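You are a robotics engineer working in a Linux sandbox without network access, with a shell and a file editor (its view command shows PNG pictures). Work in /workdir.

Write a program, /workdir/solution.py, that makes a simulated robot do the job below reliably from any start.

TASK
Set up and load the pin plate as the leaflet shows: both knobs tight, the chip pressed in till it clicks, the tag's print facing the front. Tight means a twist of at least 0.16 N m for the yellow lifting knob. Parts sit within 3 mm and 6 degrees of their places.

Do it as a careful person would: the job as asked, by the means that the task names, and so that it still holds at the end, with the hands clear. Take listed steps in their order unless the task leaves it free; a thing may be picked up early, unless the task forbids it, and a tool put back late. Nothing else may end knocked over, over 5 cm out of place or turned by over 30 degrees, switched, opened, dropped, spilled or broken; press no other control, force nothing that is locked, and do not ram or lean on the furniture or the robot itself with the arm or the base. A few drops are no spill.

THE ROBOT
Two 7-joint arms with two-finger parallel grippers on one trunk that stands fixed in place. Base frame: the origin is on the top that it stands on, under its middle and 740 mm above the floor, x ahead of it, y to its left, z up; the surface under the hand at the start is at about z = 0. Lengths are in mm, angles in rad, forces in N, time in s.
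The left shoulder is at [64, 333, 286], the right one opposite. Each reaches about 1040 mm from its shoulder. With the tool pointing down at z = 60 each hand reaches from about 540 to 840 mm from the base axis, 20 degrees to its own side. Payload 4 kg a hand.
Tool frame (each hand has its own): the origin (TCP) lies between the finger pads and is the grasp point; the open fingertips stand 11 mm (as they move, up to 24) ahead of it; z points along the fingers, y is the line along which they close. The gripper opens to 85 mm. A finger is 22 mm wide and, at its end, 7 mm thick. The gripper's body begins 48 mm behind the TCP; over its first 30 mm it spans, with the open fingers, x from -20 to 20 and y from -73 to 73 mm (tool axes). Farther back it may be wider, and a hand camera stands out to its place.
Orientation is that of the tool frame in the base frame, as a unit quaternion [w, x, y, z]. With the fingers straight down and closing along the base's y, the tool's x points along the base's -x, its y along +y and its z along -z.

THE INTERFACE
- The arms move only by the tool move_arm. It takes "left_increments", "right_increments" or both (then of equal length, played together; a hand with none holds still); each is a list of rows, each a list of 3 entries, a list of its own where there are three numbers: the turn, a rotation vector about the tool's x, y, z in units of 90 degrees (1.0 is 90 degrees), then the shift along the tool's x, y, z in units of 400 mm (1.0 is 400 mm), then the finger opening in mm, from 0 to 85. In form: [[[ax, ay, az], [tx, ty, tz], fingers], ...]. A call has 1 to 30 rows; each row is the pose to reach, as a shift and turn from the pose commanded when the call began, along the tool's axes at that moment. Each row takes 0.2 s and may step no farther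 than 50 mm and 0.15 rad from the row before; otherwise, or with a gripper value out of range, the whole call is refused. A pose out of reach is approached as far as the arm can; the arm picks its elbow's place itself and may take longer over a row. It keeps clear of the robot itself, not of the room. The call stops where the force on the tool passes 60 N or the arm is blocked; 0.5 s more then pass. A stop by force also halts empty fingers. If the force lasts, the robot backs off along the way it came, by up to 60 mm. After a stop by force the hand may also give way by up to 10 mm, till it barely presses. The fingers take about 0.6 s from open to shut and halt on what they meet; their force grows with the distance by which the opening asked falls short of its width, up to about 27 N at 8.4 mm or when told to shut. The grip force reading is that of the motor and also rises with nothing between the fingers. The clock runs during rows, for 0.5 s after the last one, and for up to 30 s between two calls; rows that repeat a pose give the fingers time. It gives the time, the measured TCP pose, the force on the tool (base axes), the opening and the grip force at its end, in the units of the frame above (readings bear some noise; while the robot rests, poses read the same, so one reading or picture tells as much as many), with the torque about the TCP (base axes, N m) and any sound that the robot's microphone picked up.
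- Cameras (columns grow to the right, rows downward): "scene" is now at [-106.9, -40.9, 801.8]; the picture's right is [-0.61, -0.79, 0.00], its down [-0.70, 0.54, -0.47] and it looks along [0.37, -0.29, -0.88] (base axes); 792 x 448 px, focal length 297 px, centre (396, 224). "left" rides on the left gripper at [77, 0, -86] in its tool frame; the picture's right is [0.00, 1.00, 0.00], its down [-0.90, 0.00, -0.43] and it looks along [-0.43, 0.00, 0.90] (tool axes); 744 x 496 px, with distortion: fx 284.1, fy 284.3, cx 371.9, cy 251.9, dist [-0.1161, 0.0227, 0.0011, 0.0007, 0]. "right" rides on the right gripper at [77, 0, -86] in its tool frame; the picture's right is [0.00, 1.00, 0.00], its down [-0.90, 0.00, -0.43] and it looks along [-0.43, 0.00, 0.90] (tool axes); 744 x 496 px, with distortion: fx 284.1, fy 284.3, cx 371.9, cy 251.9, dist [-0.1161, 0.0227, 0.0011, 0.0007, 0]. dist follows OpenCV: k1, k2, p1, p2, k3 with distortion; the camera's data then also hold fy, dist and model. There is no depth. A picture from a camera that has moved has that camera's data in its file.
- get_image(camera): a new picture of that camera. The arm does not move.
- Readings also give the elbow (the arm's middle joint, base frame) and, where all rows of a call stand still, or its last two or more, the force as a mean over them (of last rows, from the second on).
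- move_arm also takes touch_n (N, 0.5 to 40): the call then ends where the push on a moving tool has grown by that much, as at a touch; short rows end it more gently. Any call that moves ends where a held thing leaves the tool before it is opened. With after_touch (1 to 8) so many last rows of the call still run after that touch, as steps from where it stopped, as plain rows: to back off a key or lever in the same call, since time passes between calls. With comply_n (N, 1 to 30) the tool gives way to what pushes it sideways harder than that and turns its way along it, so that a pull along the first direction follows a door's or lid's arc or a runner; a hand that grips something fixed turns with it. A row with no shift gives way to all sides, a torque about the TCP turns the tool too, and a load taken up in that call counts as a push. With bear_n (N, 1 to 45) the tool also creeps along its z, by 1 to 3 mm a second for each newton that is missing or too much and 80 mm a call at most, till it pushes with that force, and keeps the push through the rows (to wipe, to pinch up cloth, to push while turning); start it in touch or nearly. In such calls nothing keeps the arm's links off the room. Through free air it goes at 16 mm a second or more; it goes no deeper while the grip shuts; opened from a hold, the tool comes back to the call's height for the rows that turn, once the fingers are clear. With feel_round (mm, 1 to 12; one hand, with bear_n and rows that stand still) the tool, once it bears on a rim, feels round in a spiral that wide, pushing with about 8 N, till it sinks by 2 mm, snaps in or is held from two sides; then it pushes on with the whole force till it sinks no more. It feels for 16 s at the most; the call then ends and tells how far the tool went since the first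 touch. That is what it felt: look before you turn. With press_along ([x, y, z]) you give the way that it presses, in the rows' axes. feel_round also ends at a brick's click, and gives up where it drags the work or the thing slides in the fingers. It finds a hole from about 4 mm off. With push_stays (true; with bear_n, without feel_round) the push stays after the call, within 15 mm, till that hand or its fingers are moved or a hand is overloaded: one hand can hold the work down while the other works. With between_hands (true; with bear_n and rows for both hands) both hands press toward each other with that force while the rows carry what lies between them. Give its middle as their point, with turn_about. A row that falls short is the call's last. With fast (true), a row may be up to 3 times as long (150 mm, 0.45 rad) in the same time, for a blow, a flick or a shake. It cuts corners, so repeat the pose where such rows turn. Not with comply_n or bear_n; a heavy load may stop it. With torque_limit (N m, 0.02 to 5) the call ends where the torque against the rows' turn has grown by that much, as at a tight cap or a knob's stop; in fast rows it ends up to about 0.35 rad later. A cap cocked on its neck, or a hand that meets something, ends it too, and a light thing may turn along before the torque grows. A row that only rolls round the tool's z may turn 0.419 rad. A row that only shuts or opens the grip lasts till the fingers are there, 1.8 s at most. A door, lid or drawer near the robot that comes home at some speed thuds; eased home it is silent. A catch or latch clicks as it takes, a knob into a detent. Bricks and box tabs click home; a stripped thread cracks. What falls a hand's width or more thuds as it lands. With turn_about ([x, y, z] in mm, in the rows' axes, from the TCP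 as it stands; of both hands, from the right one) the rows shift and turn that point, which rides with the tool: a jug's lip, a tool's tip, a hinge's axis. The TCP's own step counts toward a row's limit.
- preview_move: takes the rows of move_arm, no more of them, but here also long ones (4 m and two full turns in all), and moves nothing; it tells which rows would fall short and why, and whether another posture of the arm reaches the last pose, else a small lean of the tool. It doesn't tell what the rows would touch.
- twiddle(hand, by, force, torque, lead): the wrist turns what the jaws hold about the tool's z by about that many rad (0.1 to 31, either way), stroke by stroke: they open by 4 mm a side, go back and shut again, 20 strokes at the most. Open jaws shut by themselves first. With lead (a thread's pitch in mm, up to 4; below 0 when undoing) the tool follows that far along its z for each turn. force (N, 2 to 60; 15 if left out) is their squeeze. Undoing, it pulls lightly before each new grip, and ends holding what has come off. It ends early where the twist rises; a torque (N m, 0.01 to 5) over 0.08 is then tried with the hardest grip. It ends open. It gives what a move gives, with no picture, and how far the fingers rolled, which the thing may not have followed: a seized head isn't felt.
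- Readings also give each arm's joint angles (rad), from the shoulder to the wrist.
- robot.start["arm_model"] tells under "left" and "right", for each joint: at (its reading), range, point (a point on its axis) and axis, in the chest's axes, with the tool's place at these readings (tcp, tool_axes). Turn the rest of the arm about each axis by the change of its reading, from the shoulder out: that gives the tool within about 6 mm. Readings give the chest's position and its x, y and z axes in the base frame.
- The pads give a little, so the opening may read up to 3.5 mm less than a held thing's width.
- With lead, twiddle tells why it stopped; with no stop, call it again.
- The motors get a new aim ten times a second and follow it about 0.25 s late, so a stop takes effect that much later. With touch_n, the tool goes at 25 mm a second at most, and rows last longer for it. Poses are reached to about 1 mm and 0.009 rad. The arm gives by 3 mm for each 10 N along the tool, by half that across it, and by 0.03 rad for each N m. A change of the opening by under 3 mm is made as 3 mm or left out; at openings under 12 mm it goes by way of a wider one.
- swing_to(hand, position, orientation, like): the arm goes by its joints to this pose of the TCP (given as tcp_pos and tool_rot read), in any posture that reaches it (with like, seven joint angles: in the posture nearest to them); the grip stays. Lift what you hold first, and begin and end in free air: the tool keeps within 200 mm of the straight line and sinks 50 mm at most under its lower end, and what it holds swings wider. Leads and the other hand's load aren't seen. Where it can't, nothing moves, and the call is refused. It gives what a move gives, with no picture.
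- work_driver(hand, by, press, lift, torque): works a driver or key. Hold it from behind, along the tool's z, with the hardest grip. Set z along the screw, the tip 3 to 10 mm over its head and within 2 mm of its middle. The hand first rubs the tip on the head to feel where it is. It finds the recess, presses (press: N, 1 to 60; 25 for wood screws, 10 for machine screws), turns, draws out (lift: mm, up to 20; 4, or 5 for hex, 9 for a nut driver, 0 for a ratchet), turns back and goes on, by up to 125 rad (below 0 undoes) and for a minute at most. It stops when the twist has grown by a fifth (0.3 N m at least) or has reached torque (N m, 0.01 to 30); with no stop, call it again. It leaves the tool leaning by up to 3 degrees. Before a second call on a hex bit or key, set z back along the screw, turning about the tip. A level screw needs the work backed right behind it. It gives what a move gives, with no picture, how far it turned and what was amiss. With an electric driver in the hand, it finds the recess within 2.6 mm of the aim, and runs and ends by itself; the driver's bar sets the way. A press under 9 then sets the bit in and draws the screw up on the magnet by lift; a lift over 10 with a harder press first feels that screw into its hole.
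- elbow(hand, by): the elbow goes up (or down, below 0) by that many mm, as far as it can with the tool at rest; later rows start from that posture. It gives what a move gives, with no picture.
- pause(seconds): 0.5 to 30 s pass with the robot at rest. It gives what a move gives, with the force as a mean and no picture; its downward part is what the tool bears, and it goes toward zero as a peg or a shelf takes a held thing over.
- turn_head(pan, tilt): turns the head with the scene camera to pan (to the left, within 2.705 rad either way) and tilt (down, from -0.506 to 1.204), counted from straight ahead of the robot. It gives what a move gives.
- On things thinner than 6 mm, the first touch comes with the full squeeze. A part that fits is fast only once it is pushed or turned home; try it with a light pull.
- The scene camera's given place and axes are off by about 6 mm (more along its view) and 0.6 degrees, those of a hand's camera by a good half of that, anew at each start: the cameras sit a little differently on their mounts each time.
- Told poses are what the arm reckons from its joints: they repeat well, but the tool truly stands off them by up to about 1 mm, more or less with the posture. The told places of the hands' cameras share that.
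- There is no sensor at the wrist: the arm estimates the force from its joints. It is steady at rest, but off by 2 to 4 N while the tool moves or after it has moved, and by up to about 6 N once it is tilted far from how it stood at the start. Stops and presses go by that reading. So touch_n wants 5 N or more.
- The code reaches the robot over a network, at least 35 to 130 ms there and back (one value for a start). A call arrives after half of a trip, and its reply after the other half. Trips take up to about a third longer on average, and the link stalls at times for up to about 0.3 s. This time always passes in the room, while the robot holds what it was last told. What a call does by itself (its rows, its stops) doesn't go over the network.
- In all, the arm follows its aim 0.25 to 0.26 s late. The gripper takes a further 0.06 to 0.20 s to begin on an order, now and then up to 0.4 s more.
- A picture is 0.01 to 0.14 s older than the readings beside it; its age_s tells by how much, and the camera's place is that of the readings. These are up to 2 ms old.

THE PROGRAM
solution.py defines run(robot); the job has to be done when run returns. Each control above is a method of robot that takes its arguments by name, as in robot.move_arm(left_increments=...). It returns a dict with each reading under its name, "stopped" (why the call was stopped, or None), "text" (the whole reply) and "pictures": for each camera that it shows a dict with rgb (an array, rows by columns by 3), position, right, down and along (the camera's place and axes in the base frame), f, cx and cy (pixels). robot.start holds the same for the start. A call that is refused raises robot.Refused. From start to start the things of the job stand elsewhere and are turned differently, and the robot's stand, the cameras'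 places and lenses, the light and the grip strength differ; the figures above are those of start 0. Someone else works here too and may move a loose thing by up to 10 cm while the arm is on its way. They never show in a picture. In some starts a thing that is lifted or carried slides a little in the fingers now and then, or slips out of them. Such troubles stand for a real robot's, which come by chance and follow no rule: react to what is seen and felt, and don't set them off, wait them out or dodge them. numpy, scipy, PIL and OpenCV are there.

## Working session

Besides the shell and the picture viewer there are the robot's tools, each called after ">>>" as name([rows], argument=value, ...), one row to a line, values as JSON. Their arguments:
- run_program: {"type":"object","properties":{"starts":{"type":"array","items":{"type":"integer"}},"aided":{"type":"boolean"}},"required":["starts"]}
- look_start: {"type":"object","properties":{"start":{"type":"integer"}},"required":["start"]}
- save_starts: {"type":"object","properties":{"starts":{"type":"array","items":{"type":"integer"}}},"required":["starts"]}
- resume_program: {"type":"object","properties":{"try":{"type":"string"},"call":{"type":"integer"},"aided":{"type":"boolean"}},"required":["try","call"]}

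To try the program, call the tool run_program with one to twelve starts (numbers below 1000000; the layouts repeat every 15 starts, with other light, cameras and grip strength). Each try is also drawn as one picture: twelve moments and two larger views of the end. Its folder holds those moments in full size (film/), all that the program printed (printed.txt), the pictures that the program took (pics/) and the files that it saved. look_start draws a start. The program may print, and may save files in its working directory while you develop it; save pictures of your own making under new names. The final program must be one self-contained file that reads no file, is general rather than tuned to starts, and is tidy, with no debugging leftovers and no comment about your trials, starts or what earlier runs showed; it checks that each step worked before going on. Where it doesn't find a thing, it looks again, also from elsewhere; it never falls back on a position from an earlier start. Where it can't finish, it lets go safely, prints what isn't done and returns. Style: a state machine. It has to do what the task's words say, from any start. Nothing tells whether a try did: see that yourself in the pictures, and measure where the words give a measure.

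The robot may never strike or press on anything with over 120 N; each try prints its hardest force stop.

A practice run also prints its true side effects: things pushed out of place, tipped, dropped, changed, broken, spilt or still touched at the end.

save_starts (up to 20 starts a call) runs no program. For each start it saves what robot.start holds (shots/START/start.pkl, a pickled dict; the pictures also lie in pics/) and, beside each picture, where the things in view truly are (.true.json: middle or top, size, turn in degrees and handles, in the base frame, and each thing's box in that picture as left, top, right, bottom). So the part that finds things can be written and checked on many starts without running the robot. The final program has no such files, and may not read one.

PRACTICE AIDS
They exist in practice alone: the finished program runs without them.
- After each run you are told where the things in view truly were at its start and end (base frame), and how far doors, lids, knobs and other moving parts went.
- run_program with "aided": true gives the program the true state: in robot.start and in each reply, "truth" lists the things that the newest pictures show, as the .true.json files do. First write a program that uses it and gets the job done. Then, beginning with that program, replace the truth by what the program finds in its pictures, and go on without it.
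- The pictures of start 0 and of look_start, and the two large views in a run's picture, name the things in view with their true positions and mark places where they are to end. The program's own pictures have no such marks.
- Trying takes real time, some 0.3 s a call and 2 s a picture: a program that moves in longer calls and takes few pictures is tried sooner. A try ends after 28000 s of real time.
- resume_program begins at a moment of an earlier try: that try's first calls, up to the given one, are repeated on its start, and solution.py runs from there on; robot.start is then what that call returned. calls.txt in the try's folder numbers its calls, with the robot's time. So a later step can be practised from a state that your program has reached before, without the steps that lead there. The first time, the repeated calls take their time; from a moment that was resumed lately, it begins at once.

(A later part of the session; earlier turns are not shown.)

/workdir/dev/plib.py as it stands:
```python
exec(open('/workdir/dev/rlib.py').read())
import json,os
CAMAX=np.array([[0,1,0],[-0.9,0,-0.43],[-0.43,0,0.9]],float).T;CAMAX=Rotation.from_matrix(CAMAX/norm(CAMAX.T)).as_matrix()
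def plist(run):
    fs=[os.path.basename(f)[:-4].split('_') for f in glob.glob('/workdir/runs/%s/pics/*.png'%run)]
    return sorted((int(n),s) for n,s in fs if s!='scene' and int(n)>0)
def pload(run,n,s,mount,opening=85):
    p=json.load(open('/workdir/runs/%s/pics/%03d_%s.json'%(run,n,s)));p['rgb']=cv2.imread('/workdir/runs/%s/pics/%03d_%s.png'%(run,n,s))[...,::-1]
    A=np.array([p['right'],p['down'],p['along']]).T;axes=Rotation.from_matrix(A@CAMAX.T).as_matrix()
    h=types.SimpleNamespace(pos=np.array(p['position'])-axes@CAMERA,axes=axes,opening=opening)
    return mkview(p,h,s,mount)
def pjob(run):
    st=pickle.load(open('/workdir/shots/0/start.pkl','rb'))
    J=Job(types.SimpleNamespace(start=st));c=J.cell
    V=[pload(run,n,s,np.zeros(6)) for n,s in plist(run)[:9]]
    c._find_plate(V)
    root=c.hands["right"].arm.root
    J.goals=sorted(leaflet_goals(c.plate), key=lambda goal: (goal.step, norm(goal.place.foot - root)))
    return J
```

>>> run_program(starts=[118,119,120,121,122,123,124,125,126,127,128,129], aided=false)

```text
start 118: the program ran to its end; ended at 1282 s after 710 calls; force stops 0; side effects: none; picture: runs/040_start118/film.png
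truly, at the start (base frame, mm): nest pin middle [286.0, -668.0, 25.0], turned 90.0 degrees; nest pin middle [286.0, -632.0, 25.0], turned 90.0 degrees; nest pin middle [250.0, -668.0, 25.0], turned 90.0 degrees; nest pin middle [250.0, -632.0, 25.0], turned 90.0 degrees; nest pin middle [214.0, -668.0, 25.0], turned 90.0 degrees; nest pin middle [214.0, -632.0, 25.0], turned 90.0 degrees; brass billet middle [344.0, -493.0, 30.0], turned 9.0 degrees; aluminium billet middle [253.0, -5.0, 30.0], turned -113.0 degrees; aluminium billet middle [257.0, -781.0, 30.0], turned -120.0 degrees; brass billet middle [160.0, 38.0, 30.0], turned 20.0 degrees; green order tag middle [170.0, -650.0, 27.0], turned 90.0 degrees; yellow lifting knob middle [32.0, -558.0, 15.0], turned 74.0 degrees; yellow lifting knob middle [105.0, -193.0, 15.0], turned 112.0 degrees; blue data chip middle [175.0, -149.0, 26.0], turned 129.0 degrees
truly, at the end (base frame, mm): nest pin middle [165.0, -319.0, 29.0], turned 60.0 degrees; nest pin middle [131.0, -338.0, 29.0], turned 60.0 degrees; nest pin middle [139.0, -417.0, 29.0], turned 60.0 degrees; nest pin middle [274.0, -338.0, 29.0], turned 105.0 degrees; nest pin middle [223.0, -442.0, 29.0], turned 94.0 degrees; nest pin middle [232.0, -313.0, 29.0], turned 90.0 degrees; nest pin middle [166.0, -358.0, 29.0], turned 29.0 degrees; nest pin middle [183.0, -442.0, 29.0], turned 62.0 degrees; nest pin middle [140.0, -467.0, 29.0], turned 60.0 degrees; nest pin middle [232.0, -363.0, 29.0], turned 135.0 degrees; nest pin middle [257.0, -462.0, 29.0], turned 30.0 degrees; brass billet middle [245.0, -442.0, 50.0], turned 9.0 degrees; aluminium billet middle [245.0, -338.0, 50.0], turned -83.0 degrees; aluminium billet middle [153.0, -441.0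, 50.0], turned -45.0 degrees; brass billet middle [153.0, -337.0, 50.0], turned 64.0 degrees; green order tag middle [132.0, -512.0, 31.0], turned 90.0 degrees
A knob is tight: it holds against 0.35 N m.
A knob is tight: it holds against 0.51 N m.
The pin plate is set up and loaded.

start 119: the program ran to its end; ended at 1677 s after 869 calls; force stops 0; side effects: none; picture: runs/040_start119/film.png
truly, at the start (base frame, mm): nest pin middle [286.0, -668.0, 25.0], turned 90.0 degrees; nest pin middle [286.0, -632.0, 25.0], turned 90.0 degrees; nest pin middle [250.0, -668.0, 25.0], turned 90.0 degrees; nest pin middle [286.0, -148.0, 25.0], turned 90.0 degrees; nest pin middle [286.0, -112.0, 25.0], turned 90.0 degrees; nest pin middle [250.0, -148.0, 25.0], turned 90.0 degrees; nest pin middle [250.0, -632.0, 25.0], turned 90.0 degrees; nest pin middle [214.0, -668.0, 25.0], turned 90.0 degrees; nest pin middle [214.0, -632.0, 25.0], turned 90.0 degrees; nest pin middle [250.0, -112.0, 25.0], turned 90.0 degrees; nest pin middle [214.0, -148.0, 25.0], turned 90.0 degrees; nest pin middle [214.0, -112.0, 25.0], turned 90.0 degrees; brass billet middle [113.0, -749.0, 30.0], turned 77.0 degrees; aluminium billet middle [355.0, -196.0, 30.0], turned 8.0 degrees; aluminium billet middle [83.0, -565.0, 30.0], turned 160.0 degrees; brass billet middle [126.0, 37.0, 30.0], turned 121.0 degrees
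truly, at the end (base frame, mm): nest pin middle [165.0, -318.0, 29.0], turned 60.0 degrees; nest pin middle [131.0, -338.0, 29.0], turned 59.0 degrees; nest pin middle [139.0, -417.0, 29.0], turned 62.0 degrees; nest pin middle [275.0, -338.0, 29.0], turned -180.0 degrees; nest pin middle [223.0, -442.0, 29.0], turned 90.0 degrees; nest pin middle [232.0, -313.0, 29.0], turned 90.0 degrees; nest pin middle [165.0, -358.0, 29.0], turned 13.0 degrees; nest pin middle [183.0, -442.0, 29.0], turned 60.0 degrees; nest pin middle [140.0, -467.0, 29.0], turned 60.0 degrees; nest pin middle [232.0, -363.0, 29.0], turned 135.0 degrees; nest pin middle [258.0, -462.0, 29.0], turned 15.0 degrees; nest pin middle [257.0, -422.0, 29.0], turned 119.0 degrees; brass billet middle [246.0, -441.0, 50.0], turned 122.0 degrees; aluminium billet middle [245.0, -338.0, 50.0], turned 3.0 degrees; aluminium billet middle [153.0, -441.0, 50.0], turned 175.0 degrees; brass billet middle [154.0, -338.0, 50.0], turned -179.0 degrees
lift: the left arm fell short: stopped in row 3 (left hand): the held thing left the tool; the commanded pose is now the measured one
carry: the left arm did not arrive: stopped (left hand): the held thing left the tool; the commanded pose is now the measured one
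A knob is tight: it holds against 0.46 N m.
A knob is tight: it holds against 0.36 N m.
The pin plate is set up and loaded.

start 120: the program ran to its end; ended at 2014 s after 1080 calls; force stops 0; side effects: none; picture: runs/040_start120/film.png
truly, at the start (base frame, mm): nest pin middle [286.0, -668.0, 25.0], turned 90.0 degrees; nest pin middle [286.0, -632.0, 25.0], turned 90.0 degrees; nest pin middle [250.0, -668.0, 25.0], turned 90.0 degrees; nest pin middle [286.0, -148.0, 25.0], turned 90.0 degrees; nest pin middle [286.0, -112.0, 25.0], turned 90.0 degrees; nest pin middle [250.0, -148.0, 25.0], turned 90.0 degrees; nest pin middle [250.0, -632.0, 25.0], turned 90.0 degrees; nest pin middle [214.0, -668.0, 25.0], turned 90.0 degrees; nest pin middle [214.0, -632.0, 25.0], turned 90.0 degrees; nest pin middle [250.0, -112.0, 25.0], turned 90.0 degrees; nest pin middle [214.0, -148.0, 25.0], turned 90.0 degrees; nest pin middle [214.0, -112.0, 25.0], turned 90.0 degrees; brass billet middle [343.0, -739.0, 30.0], turned 109.0 degrees; aluminium billet middle [286.0, 40.0, 30.0], turned -28.0 degrees; aluminium billet middle [-38.0, -703.0, 30.0], turned 36.0 degrees; brass billet middle [344.0, -316.0, 30.0], turned 36.0 degrees
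truly, at the end (base frame, mm): nest pin middle [165.0, -318.0, 29.0], turned 90.0 degrees; nest pin middle [131.0, -338.0, 29.0], turned 64.0 degrees; nest pin middle [140.0, -417.0, 29.0], turned 65.0 degrees; nest pin middle [275.0, -338.0, 29.0], turned 104.0 degrees; nest pin middle [223.0, -442.0, 29.0], turned 90.0 degrees; nest pin middle [231.0, -313.0, 29.0], turned 90.0 degrees; nest pin middle [166.0, -358.0, 29.0], turned 15.0 degrees; nest pin middle [140.0, -467.0, 29.0], turned 107.0 degrees; nest pin middle [182.0, -442.0, 29.0], turned 60.0 degrees; nest pin middle [232.0, -363.0, 29.0], turned 135.0 degrees; nest pin middle [257.0, -462.0, 29.0], turned 15.0 degrees; brass billet middle [246.0, -443.0, 50.0], turned 139.0 degrees; aluminium billet middle [245.0, -339.0, 50.0], turned -13.0 degrees; aluminium billet middle [153.0, -442.0, 50.0], turned 65.0 degrees; brass billet middle [153.0, -339.0, 50.0], turned 6.0 degrees; green order tag middle [132.0, -512.0, 31.0], turned 90.0 degrees
carry: the jaws do not hold the pin as they should
A knob is tight: it holds against 0.59 N m.
lift: the right arm fell short: stopped in row 3 (right hand): the held thing left the tool; the commanded pose is now the measured one
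seat: the tag does not go in
release: the tag did not stay where it was put
seat: the right arm fell short: stopped in row 22 (right hand): the arm was blocked (upper arm on something outside); the commanded pose is now the measured one
A knob is tight: it holds against 0.57 N m.
fetch: the tag is not where it was
The pin plate is set up and loaded.

start 121: the program ran to its end; ended at 1267 s after 692 calls; force stops 0; side effects: none; picture: runs/040_start121/film.png
truly, at the start (base frame, mm): nest pin middle [286.0, -718.0, 25.0], turned 90.0 degrees; nest pin middle [286.0, -682.0, 25.0], turned 90.0 degrees; nest pin middle [250.0, -718.0, 25.0], turned 90.0 degrees; nest pin middle [286.0, -198.0, 25.0], turned 90.0 degrees; nest pin middle [286.0, -162.0, 25.0], turned 90.0 degrees; nest pin middle [250.0, -198.0, 25.0], turned 90.0 degrees; nest pin middle [250.0, -682.0, 25.0], turned 90.0 degrees; nest pin middle [214.0, -718.0, 25.0], turned 90.0 degrees; nest pin middle [214.0, -682.0, 25.0], turned 90.0 degrees; nest pin middle [250.0, -162.0, 25.0], turned 90.0 degrees; nest pin middle [214.0, -198.0, 25.0], turned 90.0 degrees; nest pin middle [214.0, -162.0, 25.0], turned 90.0 degrees; brass billet middle [196.0, -832.0, 30.0], turned 118.0 degrees; aluminium billet middle [357.0, -253.0, 30.0], turned -47.0 degrees; aluminium billet middle [1.0, -846.0, 30.0], turned -70.0 degrees; brass billet middle [44.0, -413.0, 30.0], turned 44.0 degrees
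truly, at the end (base frame, mm): nest pin middle [165.0, -368.0, 29.0], turned 76.0 degrees; nest pin middle [131.0, -388.0, 29.0], turned 30.0 degrees; nest pin middle [140.0, -467.0, 29.0], turned 30.0 degrees; nest pin middle [140.0, -517.0, 29.0], turned 0.0 degrees; nest pin middle [183.0, -492.0, 29.0], turned 135.0 degrees; nest pin middle [223.0, -492.0, 29.0], turned -14.0 degrees; nest pin middle [165.0, -408.0, 29.0], turned 15.0 degrees; nest pin middle [231.0, -413.0, 29.0], turned 60.0 degrees; nest pin middle [231.0, -363.0, 29.0], turned 60.0 degrees; nest pin middle [257.0, -473.0, 29.0], turned 45.0 degrees; nest pin middle [275.0, -388.0, 29.0], turned 150.0 degrees; nest pin middle [257.0, -512.0, 29.0], turned 1.0 degrees; brass billet middle [154.0, -388.0, 50.0], turned 88.0 degrees; aluminium billet middle [154.0, -492.0, 50.0], turned -137.0 degrees; aluminium billet middle [246.0, -389.0, 50.0], turned -70.0 degrees; brass billet middle [245.0, -492.0, 50.0], turned 149.0 degrees
A knob is tight: it holds against 0.66 N m.
A knob is tight: it holds against 0.54 N m.
The pin plate is set up and loaded.

start 122: the program ran to its end; ended at 1487 s after 795 calls; force stops 0; side effects: none; picture: runs/040_start122/film.png
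truly, at the start (base frame, mm): nest pin middle [286.0, -668.0, 25.0], turned 90.0 degrees; nest pin middle [286.0, -632.0, 25.0], turned 90.0 degrees; nest pin middle [250.0, -668.0, 25.0], turned 90.0 degrees; nest pin middle [286.0, -148.0, 25.0], turned 90.0 degrees; nest pin middle [286.0, -112.0, 25.0], turned 90.0 degrees; nest pin middle [250.0, -148.0, 25.0], turned 90.0 degrees; nest pin middle [250.0, -632.0, 25.0], turned 90.0 degrees; nest pin middle [214.0, -668.0, 25.0], turned 90.0 degrees; nest pin middle [207.0, -594.0, 6.0], turned 5.0 degrees; nest pin middle [250.0, -112.0, 25.0], turned 90.0 degrees; nest pin middle [214.0, -148.0, 25.0], turned 90.0 degrees; nest pin middle [214.0, -112.0, 25.0], turned 90.0 degrees; brass billet middle [47.0, -774.0, 30.0], turned 32.0 degrees; aluminium billet middle [31.0, -107.0, 30.0], turned 83.0 degrees; aluminium billet middle [317.0, -537.0, 30.0], turned 56.0 degrees; brass billet middle [110.0, -203.0, 30.0], turned 72.0 degrees
truly, at the end (base frame, mm): nest pin middle [140.0, -467.0, 29.0], turned 30.0 degrees; nest pin middle [140.0, -417.0, 29.0], turned 30.0 degrees; nest pin middle [275.0, -338.0, 29.0], turned 150.0 degrees; nest pin middle [258.0, -422.0, 29.0], turned 30.0 degrees; nest pin middle [257.0, -462.0, 29.0], turned 30.0 degrees; nest pin middle [232.0, -313.0, 29.0], turned 90.0 degrees; nest pin middle [223.0, -442.0, 29.0], turned 120.0 degrees; nest pin middle [183.0, -442.0, 29.0], turned 60.0 degrees; nest pin middle [131.0, -338.0, 29.0], turned 55.0 degrees; nest pin middle [232.0, -363.0, 29.0], turned 135.0 degrees; nest pin middle [166.0, -318.0, 29.0], turned 90.0 degrees; nest pin middle [166.0, -358.0, 29.0], turned 120.0 degrees; brass billet middle [245.0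, -443.0, 50.0], turned 91.0 degrees; aluminium billet middle [246.0, -339.0, 50.0], turned 173.0 degrees; aluminium billet middle [153.0, -442.0, 50.0], turned 86.0 degrees; brass billet middle [154.0, -338.0, 50.0], turned 102.0 degrees
A knob is tight: it holds against 0.35 N m.
fetch: the chip is not where it was
A knob is tight: it holds against 0.39 N m.
The pin plate is set up and loaded.

start 123: the program ran to its end; ended at 1366 s after 769 calls; force stops 0; side effects: none; picture: runs/040_start123/film.png
truly, at the start (base frame, mm): nest pin middle [286.0, -668.0, 25.0], turned 90.0 degrees; nest pin middle [286.0, -632.0, 25.0], turned 90.0 degrees; nest pin middle [250.0, -668.0, 25.0], turned 90.0 degrees; nest pin middle [286.0, -148.0, 25.0], turned 90.0 degrees; nest pin middle [286.0, -112.0, 25.0], turned 90.0 degrees; nest pin middle [250.0, -148.0, 25.0], turned 90.0 degrees; nest pin middle [250.0, -632.0, 25.0], turned 90.0 degrees; nest pin middle [214.0, -668.0, 25.0], turned 90.0 degrees; nest pin middle [214.0, -632.0, 25.0], turned 90.0 degrees; nest pin middle [250.0, -112.0, 25.0], turned 90.0 degrees; nest pin middle [214.0, -148.0, 25.0], turned 90.0 degrees; nest pin middle [214.0, -112.0, 25.0], turned 90.0 degrees; brass billet middle [4.0, -665.0, 30.0], turned -39.0 degrees; aluminium billet middle [251.0, 5.0, 30.0], turned 170.0 degrees; aluminium billet middle [142.0, -773.0, 30.0], turned 99.0 degrees; brass billet middle [76.0, -226.0, 30.0], turned -35.0 degrees
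truly, at the end (base frame, mm): nest pin middle [165.0, -318.0, 29.0], turned 59.0 degrees; nest pin middle [131.0, -338.0, 29.0], turned 59.0 degrees; nest pin middle [139.0, -417.0, 29.0], turned 60.0 degrees; nest pin middle [275.0, -338.0, 29.0], turned 122.0 degrees; nest pin middle [223.0, -442.0, 29.0], turned 105.0 degrees; nest pin middle [257.0, -462.0, 29.0], turned 16.0 degrees; nest pin middle [165.0, -358.0, 29.0], turned 14.0 degrees; nest pin middle [183.0, -442.0, 29.0], turned 61.0 degrees; nest pin middle [140.0, -467.0, 29.0], turned 60.0 degrees; nest pin middle [257.0, -423.0, 29.0], turned 105.0 degrees; nest pin middle [231.0, -313.0, 29.0], turned 90.0 degrees; nest pin middle [231.0, -363.0, 29.0], turned 137.0 degrees; brass billet middle [247.0, -442.0, 50.0], turned 6.0 degrees; aluminium billet middle [246.0, -337.0, 50.0], turned -110.0 degrees; aluminium billet middle [154.0, -440.0, 50.0], turned -165.0 degrees; brass billet middle [153.0, -338.0, 50.0], turned -50.0 degrees
A knob is tight: it holds against 0.52 N m.
A knob is tight: it holds against 0.41 N m.
carry: the left arm did not arrive: stopped (left hand): the held thing left the tool; the commanded pose is now the measured one
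The pin plate is set up and loaded.

start 124: the program ran to its end; ended at 1493 s after 828 calls; force stops 0; side effects: none; picture: runs/040_start124/film.png
truly, at the start (base frame, mm): nest pin middle [286.0, -668.0, 25.0], turned 90.0 degrees; nest pin middle [286.0, -632.0, 25.0], turned 90.0 degrees; nest pin middle [250.0, -668.0, 25.0], turned 90.0 degrees; nest pin middle [286.0, -148.0, 25.0], turned 90.0 degrees; nest pin middle [286.0, -112.0, 25.0], turned 90.0 degrees; nest pin middle [250.0, -148.0, 25.0], turned 90.0 degrees; nest pin middle [250.0, -632.0, 25.0], turned 90.0 degrees; nest pin middle [214.0, -668.0, 25.0], turned 90.0 degrees; nest pin middle [214.0, -632.0, 25.0], turned 90.0 degrees; nest pin middle [250.0, -112.0, 25.0], turned 90.0 degrees; nest pin middle [214.0, -148.0, 25.0], turned 90.0 degrees; nest pin middle [214.0, -112.0, 25.0], turned 90.0 degrees; brass billet middle [279.0, -774.0, 30.0], turned 66.0 degrees; aluminium billet middle [357.0, -246.0, 30.0], turned -49.0 degrees; aluminium billet middle [363.0, -687.0, 30.0], turned -43.0 degrees; brass billet middle [332.0, -57.0, 30.0], turned -56.0 degrees
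truly, at the end (base frame, mm): nest pin middle [139.0, -467.0, 29.0], turned 44.0 degrees; nest pin middle [131.0, -338.0, 29.0], turned 59.0 degrees; nest pin middle [257.0, -422.0, 29.0], turned 103.0 degrees; nest pin middle [165.0, -357.0, 29.0], turned 105.0 degrees; nest pin middle [165.0, -318.0, 29.0], turned 90.0 degrees; nest pin middle [139.0, -417.0, 29.0], turned 162.0 degrees; nest pin middle [275.0, -338.0, 29.0], turned 165.0 degrees; nest pin middle [258.0, -462.0, 29.0], turned 75.0 degrees; nest pin middle [223.0, -442.0, 29.0], turned 105.0 degrees; nest pin middle [183.0, -442.0, 29.0], turned 138.0 degrees; nest pin middle [231.0, -363.0, 29.0], turned 75.0 degrees; nest pin middle [231.0, -313.0, 29.0], turned 90.0 degrees; brass billet middle [246.0, -442.0, 50.0], turned 65.0 degrees; aluminium billet middle [154.0, -442.0, 50.0], turned -34.0 degrees; aluminium billet middle [246.0, -337.0, 50.0], turned 32.0 degrees; brass billet middle [154.0, -338.0, 50.0], turned -35.0 degrees
seat: the left arm fell short: stopped in row 4 (left hand): the held thing left the tool; the commanded pose is now the measured one
A knob is tight: it holds against 0.48 N m.
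fetch: the knob is not where it was
A knob is tight: it holds against 0.56 N m.
lift: the left arm fell short: stopped in row 3 (left hand): the held thing left the tool; the commanded pose is now the measured one
The pin plate is set up and loaded.

start 125: the program ran to its end; ended at 1365 s after 772 calls; force stops 0; side effects: none; picture: runs/040_start125/film.png
truly, at the start (base frame, mm): nest pin middle [294.0, -715.0, 6.0], turned 1.0 degrees; nest pin middle [286.0, -632.0, 25.0], turned 90.0 degrees; nest pin middle [250.0, -668.0, 25.0], turned 90.0 degrees; nest pin middle [286.0, -148.0, 25.0], turned 90.0 degrees; nest pin middle [286.0, -112.0, 25.0], turned 90.0 degrees; nest pin middle [250.0, -148.0, 25.0], turned 90.0 degrees; nest pin middle [250.0, -632.0, 25.0], turned 90.0 degrees; nest pin middle [214.0, -668.0, 25.0], turned 90.0 degrees; nest pin middle [214.0, -632.0, 25.0], turned 90.0 degrees; nest pin middle [250.0, -112.0, 25.0], turned 90.0 degrees; nest pin middle [214.0, -148.0, 25.0], turned 90.0 degrees; nest pin middle [214.0, -112.0, 25.0], turned 90.0 degrees; brass billet middle [157.0, -776.0, 30.0], turned 41.0 degrees; aluminium billet middle [340.0, -293.0, 30.0], turned -179.0 degrees; aluminium billet middle [8.0, -784.0, 30.0], turned 142.0 degrees; brass billet middle [142.0, 13.0, 30.0], turned 45.0 degrees
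truly, at the end (base frame, mm): nest pin middle [131.0, -338.0, 29.0], turned -74.0 degrees; nest pin middle [166.0, -319.0, 29.0], turned 93.0 degrees; nest pin middle [140.0, -417.0, 29.0], turned 47.0 degrees; nest pin middle [274.0, -338.0, 29.0], turned 105.0 degrees; nest pin middle [223.0, -442.0, 29.0], turned 89.0 degrees; nest pin middle [231.0, -313.0, 29.0], turned 91.0 degrees; nest pin middle [165.0, -358.0, 29.0], turned 9.0 degrees; nest pin middle [139.0, -467.0, 29.0], turned 105.0 degrees; nest pin middle [183.0, -442.0, 29.0], turned 60.0 degrees; nest pin middle [231.0, -363.0, 29.0], turned 135.0 degrees; nest pin middle [257.0, -422.0, 29.0], turned 90.0 degrees; nest pin middle [257.0, -461.0, 29.0], turned 15.0 degrees; brass billet middle [245.0, -442.0, 50.0], turned 86.0 degrees; aluminium billet middle [154.0, -442.0, 50.0], turned -177.0 degrees; aluminium billet middle [245.0, -338.0, 50.0], turned -99.0 degrees; brass billet middle [154.0, -338.0, 50.0], turned 90.0 degrees
A knob is tight: it holds against 0.53 N m.
fetch: the knob is not where it was
A knob is tight: it holds against 0.37 N m.
The pin plate is set up and loaded.

start 126: the program ran to its end; ended at 1229 s after 705 calls; force stops 0; side effects: none; picture: runs/040_start126/film.png
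truly, at the start (base frame, mm): nest pin middle [286.0, -668.0, 25.0], turned 90.0 degrees; nest pin middle [286.0, -632.0, 25.0], turned 90.0 degrees; nest pin middle [250.0, -668.0, 25.0], turned 90.0 degrees; nest pin middle [286.0, -148.0, 25.0], turned 90.0 degrees; nest pin middle [286.0, -112.0, 25.0], turned 90.0 degrees; nest pin middle [250.0, -148.0, 25.0], turned 90.0 degrees; nest pin middle [250.0, -632.0, 25.0], turned 90.0 degrees; nest pin middle [214.0, -668.0, 25.0], turned 90.0 degrees; nest pin middle [214.0, -632.0, 25.0], turned 90.0 degrees; nest pin middle [250.0, -112.0, 25.0], turned 90.0 degrees; nest pin middle [214.0, -148.0, 25.0], turned 90.0 degrees; nest pin middle [214.0, -112.0, 25.0], turned 90.0 degrees; brass billet middle [334.0, -534.0, 30.0], turned 38.0 degrees; aluminium billet middle [48.0, -204.0, 30.0], turned 142.0 degrees; aluminium billet middle [107.0, -724.0, 30.0], turned -1.0 degrees; brass billet middle [318.0, -292.0, 30.0], turned -83.0 degrees
truly, at the end (base frame, mm): nest pin middle [257.0, -422.0, 29.0], turned 105.0 degrees; nest pin middle [275.0, -338.0, 29.0], turned -165.0 degrees; nest pin middle [258.0, -462.0, 29.0], turned 75.0 degrees; nest pin middle [131.0, -338.0, 29.0], turned 135.0 degrees; nest pin middle [165.0, -318.0, 29.0], turned 105.0 degrees; nest pin middle [165.0, -357.0, 29.0], turned 135.0 degrees; nest pin middle [223.0, -442.0, 29.0], turned 105.0 degrees; nest pin middle [183.0, -442.0, 29.0], turned 60.0 degrees; nest pin middle [139.0, -467.0, 29.0], turned 90.0 degrees; nest pin middle [139.0, -417.0, 29.0], turned 120.0 degrees; nest pin middle [232.0, -313.0, 29.0], turned 90.0 degrees; nest pin middle [231.0, -363.0, 29.0], turned 135.0 degrees; brass billet middle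 [247.0, -442.0, 50.0], turned 53.0 degrees; aluminium billet middle [245.0, -338.0, 50.0], turned 172.0 degrees; aluminium billet middle [154.0, -441.0, 50.0], turned 59.0 degrees; brass billet middle [154.0, -338.0, 50.0], turned -98.0 degrees
A knob is tight: it holds against 0.65 N m.
A knob is tight: it holds against 0.59 N m.
The pin plate is set up and loaded.

start 127: the program ran to its end; ended at 2250 s after 1105 calls; force stops 0; side effects: none; picture: runs/040_start127/film.png
truly, at the start (base frame, mm): nest pin middle [286.0, -668.0, 25.0], turned 90.0 degrees; nest pin middle [286.0, -632.0, 25.0], turned 90.0 degrees; nest pin middle [250.0, -668.0, 25.0], turned 90.0 degrees; nest pin middle [297.0, -197.0, 6.0], turned 177.0 degrees; nest pin middle [286.0, -112.0, 25.0], turned 90.0 degrees; nest pin middle [250.0, -148.0, 25.0], turned 90.0 degrees; nest pin middle [250.0, -632.0, 25.0], turned 90.0 degrees; nest pin middle [214.0, -668.0, 25.0], turned 90.0 degrees; nest pin middle [214.0, -632.0, 25.0], turned 90.0 degrees; nest pin middle [250.0, -112.0, 25.0], turned 90.0 degrees; nest pin middle [214.0, -148.0, 25.0], turned 90.0 degrees; nest pin middle [214.0, -112.0, 25.0], turned 90.0 degrees; brass billet middle [338.0, -772.0, 30.0], turned -149.0 degrees; aluminium billet middle [83.0, -237.0, 30.0], turned 19.0 degrees; aluminium billet middle [145.0, -812.0, 30.0], turned 19.0 degrees; brass billet middle [344.0, -230.0, 30.0], turned 98.0 degrees
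truly, at the end (base frame, mm): nest pin middle [232.0, -363.0, 29.0], turned 75.0 degrees; nest pin middle [232.0, -313.0, 29.0], turned 150.0 degrees; nest pin middle [258.0, -462.0, 29.0], turned 75.0 degrees; nest pin middle [131.0, -338.0, 29.0], turned 118.0 degrees; nest pin middle [166.0, -319.0, 29.0], turned 120.0 degrees; nest pin middle [140.0, -417.0, 29.0], turned 150.0 degrees; nest pin middle [257.0, -423.0, 29.0], turned 135.0 degrees; nest pin middle [275.0, -338.0, 29.0], turned 90.0 degrees; nest pin middle [223.0, -442.0, 29.0], turned -33.0 degrees; nest pin middle [140.0, -467.0, 29.0], turned 135.0 degrees; nest pin middle [166.0, -358.0, 29.0], turned 92.0 degrees; nest pin middle [183.0, -442.0, 29.0], turned 116.0 degrees; brass billet middle [247.0, -442.0, 50.0], turned -119.0 degrees; aluminium billet middle [247.0, -338.0, 50.0], turned 34.0 degrees; aluminium billet middle [155.0, -443.0, 50.0], turned 109.0 degrees; brass billet middle [153.0, -340.0, 50.0], turned 98.0 degrees
carry: the right arm did not arrive: stopped (right hand): the held thing left the tool; the commanded pose is now the measured one
lift: the left arm fell short: stopped in row 1 (left hand): the held thing left the tool; the commanded pose is now the measured one
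carry: the right arm did not arrive: stopped (right hand): the held thing left the tool; the commanded pose is now the measured one
seat: the left arm fell short: stopped in row 5 (left hand): the held thing left the tool; the commanded pose is now the measured one
seat: the left arm fell short: stopped in row 4 (left hand): the held thing left the tool; the commanded pose is now the measured one
carry: the right arm did not arrive: stopped (right hand): the held thing left the tool; the commanded pose is now the measured one
carry: the right arm did not arrive: stopped (right hand): the held thing left the tool; the commanded pose is now the measured one
A knob is tight: it holds against 0.52 N m.
A knob is tight: it holds against 0.56 N m.
The pin plate is set up and loaded.

start 128: the program ran to its end; ended at 1881 s after 1128 calls; force stops 0; side effects: none; picture: runs/040_start128/film.png
truly, at the start (base frame, mm): nest pin middle [286.0, -768.0, 25.0], turned 90.0 degrees; nest pin middle [286.0, -732.0, 25.0], turned 90.0 degrees; nest pin middle [250.0, -768.0, 25.0], turned 90.0 degrees; nest pin middle [286.0, -248.0, 25.0], turned 90.0 degrees; nest pin middle [286.0, -212.0, 25.0], turned 90.0 degrees; nest pin middle [250.0, -248.0, 25.0], turned 90.0 degrees; nest pin middle [250.0, -732.0, 25.0], turned 90.0 degrees; nest pin middle [214.0, -768.0, 25.0], turned 90.0 degrees; nest pin middle [214.0, -732.0, 25.0], turned 90.0 degrees; nest pin middle [250.0, -212.0, 25.0], turned 90.0 degrees; nest pin middle [214.0, -248.0, 25.0], turned 90.0 degrees; nest pin middle [214.0, -212.0, 25.0], turned 90.0 degrees; brass billet middle [175.0, -835.0, 30.0], turned -33.0 degrees; aluminium billet middle [152.0, -130.0, 30.0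], turned -4.0 degrees; aluminium billet middle [113.0, -692.0, 30.0], turned 136.0 degrees; brass billet middle [53.0, -424.0, 30.0], turned -47.0 degrees
truly, at the end (base frame, mm): nest pin middle [165.0, -418.0, 29.0], turned 60.0 degrees; nest pin middle [131.0, -438.0, 29.0], turned 31.0 degrees; nest pin middle [231.0, -413.0, 29.0], turned 79.0 degrees; nest pin middle [275.0, -438.0, 29.0], turned 74.0 degrees; nest pin middle [183.0, -542.0, 29.0], turned 1.0 degrees; nest pin middle [139.0, -567.0, 29.0], turned 0.0 degrees; nest pin middle [166.0, -458.0, 29.0], turned 10.0 degrees; nest pin middle [232.0, -463.0, 29.0], turned 60.0 degrees; nest pin middle [139.0, -517.0, 29.0], turned 89.0 degrees; nest pin middle [223.0, -542.0, 29.0], turned 89.0 degrees; nest pin middle [257.0, -562.0, 29.0], turned -14.0 degrees; nest pin middle [257.0, -522.0, 29.0], turned 44.0 degrees; brass billet middle [153.0, -437.0, 50.0], turned 57.0 degrees; aluminium billet middle [152.0, -541.0, 50.0], turned -93.0 degrees; aluminium billet middle [245.0, -438.0, 50.0], turned -164.0 degrees; brass billet middle [246.0, -541.0, 50.0], turned -91.0 degrees
fetch: the chip is not where it was
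A knob is tight: it holds against 0.38 N m.
A knob is tight: it holds against 0.53 N m.
The pin plate is set up and loaded.

start 129: the program ran to its end; ended at 1274 s after 708 calls; force stops 0; side effects: none; picture: runs/040_start129/film.png
truly, at the start (base frame, mm): nest pin middle [286.0, -768.0, 25.0], turned 90.0 degrees; nest pin middle [272.0, -686.0, 6.0], turned 5.0 degrees; nest pin middle [250.0, -768.0, 25.0], turned 90.0 degrees; nest pin middle [286.0, -248.0, 25.0], turned 90.0 degrees; nest pin middle [286.0, -212.0, 25.0], turned 90.0 degrees; nest pin middle [250.0, -248.0, 25.0], turned 90.0 degrees; nest pin middle [250.0, -732.0, 25.0], turned 90.0 degrees; nest pin middle [214.0, -768.0, 25.0], turned 90.0 degrees; nest pin middle [214.0, -732.0, 25.0], turned 90.0 degrees; nest pin middle [250.0, -212.0, 25.0], turned 90.0 degrees; nest pin middle [214.0, -248.0, 25.0], turned 90.0 degrees; nest pin middle [214.0, -212.0, 25.0], turned 90.0 degrees; brass billet middle [126.0, -668.0, 30.0], turned -34.0 degrees; aluminium billet middle [179.0, -92.0, 30.0], turned -88.0 degrees; aluminium billet middle [51.0, -595.0, 30.0], turned -115.0 degrees; brass billet middle [85.0, -518.0, 30.0], turned -42.0 degrees
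truly, at the end (base frame, mm): nest pin middle [232.0, -413.0, 29.0], turned -135.0 degrees; nest pin middle [131.0, -438.0, 29.0], turned 115.0 degrees; nest pin middle [275.0, -438.0, 29.0], turned -165.0 degrees; nest pin middle [165.0, -418.0, 29.0], turned 105.0 degrees; nest pin middle [165.0, -458.0, 29.0], turned 45.0 degrees; nest pin middle [139.0, -567.0, 29.0], turned -14.0 degrees; nest pin middle [183.0, -542.0, 29.0], turned 150.0 degrees; nest pin middle [231.0, -463.0, 29.0], turned 105.0 degrees; nest pin middle [223.0, -542.0, 29.0], turned 15.0 degrees; nest pin middle [257.0, -562.0, 29.0], turned 15.0 degrees; brass billet middle [154.0, -437.0, 50.0], turned -4.0 degrees; aluminium billet middle [154.0, -542.0, 50.0], turned -162.0 degrees; aluminium billet middle [246.0, -439.0, 50.0], turned -75.0 degrees; brass billet middle [246.0, -541.0, 50.0], turned -56.0 degrees; green order tag middle [132.0, -612.0, 31.0], turned 90.0 degrees; yellow lifting knob middle [200.0, -620.0, 35.0], turned 24.0 degrees
A knob is tight: it holds against 0.54 N m.
A knob is tight: it holds against 0.54 N m.
fetch: the aluminium billet is not where it was
The pin plate is set up and loaded.
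```

```bash
cd /workdir && OPENBLAS_NUM_THREADS=1 python3 dev/pverify.py 040
```

```text
040_start118 tag tilt 0.9 print 0.90 pin xy1.4 z-1.1..+0.1 s0.38; kno xy0.3 z-0.3..-0.0 s0.58; tag xy0.5 z-0.4..-0.4 s0.57; chi xy0.2 z+0.3..+0.3 s0.61; bra xy1.0 z-1.7..-1.4 s0.53; alu xy1.4 z-1.0..-0.9 s0.50;
040_start119 tag tilt 0.4 print 0.90 pin xy1.0 z-0.4..+0.5 s0.41; kno xy0.2 z-1.0..+0.0 s0.57; tag xy0.4 z-0.6..-0.6 s0.59; chi xy0.3 z+0.7..+0.7 s0.61; bra xy0.9 z-1.3..-0.9 s0.55; alu xy1.7 z-0.9..-0.5 s0.50;
040_start120 tag tilt 0.7 print 0.89 pin xy1.2 z-0.8..+0.9 s0.36; kno xy0.3 z-0.9..-0.9 s0.56; tag xy0.9 z-0.9..-0.9 s0.57; chi xy0.0 z+0.5..+0.5 s0.59; bra xy1.5 z-1.3..-0.9 s0.49; alu xy1.3 z-1.0..-0.8 s0.47;
040_start121 tag tilt 0.4 print 0.89 pin xy1.4 z-1.4..+0.7 s0.27; kno xy0.5 z-1.1..-0.2 s0.54; chi xy0.0 z+0.3..+0.3 s0.61; tag xy0.8 z-1.2..-1.2 s0.62; bra xy1.4 z-1.0..-0.9 s0.51; alu xy0.7 z-0.6..-0.4 s0.46;
040_start122 tag tilt 1.7 print 0.92 pin xy1.0 z-1.0..+0.3 s0.36; kno xy0.2 z-0.8..-0.1 s0.58; tag xy0.5 z-0.8..-0.8 s0.57; chi xy0.0 z+0.1..+0.1 s0.62; bra xy1.3 z-1.7..-1.4 s0.53; alu xy1.4 z-0.9..-0.9 s0.50;
040_start123 tag tilt 2.0 print 0.92 pin xy0.9 z-0.9..+0.4 s0.36; kno xy0.4 z-0.8..-0.1 s0.57; tag xy0.6 z-0.7..-0.7 s0.57; chi xy0.0 z+0.6..+0.6 s0.58; bra xy1.2 z-1.5..-0.9 s0.52; alu xy1.7 z-1.0..-0.8 s0.51;
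040_start124 tag tilt 1.9 print 0.90 pin xy1.2 z-0.8..+0.3 s0.37; kno xy0.3 z-0.8..-0.0 s0.58; tag xy0.8 z-1.1..-1.1 s0.55; chi xy0.1 z+0.6..+0.6 s0.61; bra xy0.5 z-1.5..-1.0 s0.52; alu xy0.8 z-1.0..-0.9 s0.50;
040_start125 tag tilt 1.4 print 0.89 pin xy0.9 z-0.8..+0.2 s0.33; kno xy0.3 z-1.1..+0.2 s0.58; tag xy0.8 z-0.8..-0.8 s0.55; chi xy0.1 z+0.7..+0.7 s0.61; bra xy1.5 z-1.4..-1.4 s0.54; alu xy1.7 z-1.1..-1.0 s0.48;
040_start126 tag tilt 1.3 print 0.92 pin xy1.1 z-1.0..+0.3 s0.37; kno xy0.2 z-0.7..-0.4 s0.58; tag xy0.3 z-1.2..-1.2 s0.57; chi xy0.1 z+0.1..+0.1 s0.60; bra xy0.8 z-1.6..-0.9 s0.52; alu xy1.4 z-1.1..-0.9 s0.49;
040_start127 tag tilt 1.1 print 0.90 pin xy1.1 z-0.9..+0.4 s0.32; kno xy0.2 z-1.0..-0.1 s0.56; tag xy0.7 z-0.8..-0.8 s0.57; chi xy0.3 z+0.3..+0.3 s0.60; bra xy1.7 z-1.3..-1.0 s0.51; alu xy1.5 z-0.8..-0.8 s0.48;
040_start128 tag tilt 0.9 print 0.90 pin xy1.7 z-1.8..+0.1 s0.31; kno xy0.6 z-0.9..-0.1 s0.58; chi xy0.3 z+0.9..+0.9 s0.60; tag xy0.9 z-0.8..-0.8 s0.63; bra xy1.3 z-1.6..-1.2 s0.51; alu xy1.6 z-0.9..-0.9 s0.46;
040_start129 tag tilt 0.3 print 0.91 pin xy1.2 z-1.5..+0.3 s0.35; kno xy0.6 z-1.1..-0.1 s0.57; chi xy0.3 z+0.6..+0.6 s0.59; tag xy0.2 z-0.8..-0.8 s0.66; bra xy1.1 z-1.2..-1.1 s0.51; alu xy0.7 z-1.0..-0.8 s0.46;
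```

```bash
cd /workdir && ls runs/040_start120 | head; grep -n -i -E "blocked|stopped" runs/040_start120/calls.txt | cut -c1-260 | head -40; grep -l "blocked" runs/0[3-4]*_start*/printed.txt
```

```text
calls.txt
film
film.png
pics
printed.txt
solution.py
runs/040_start120/printed.txt
```

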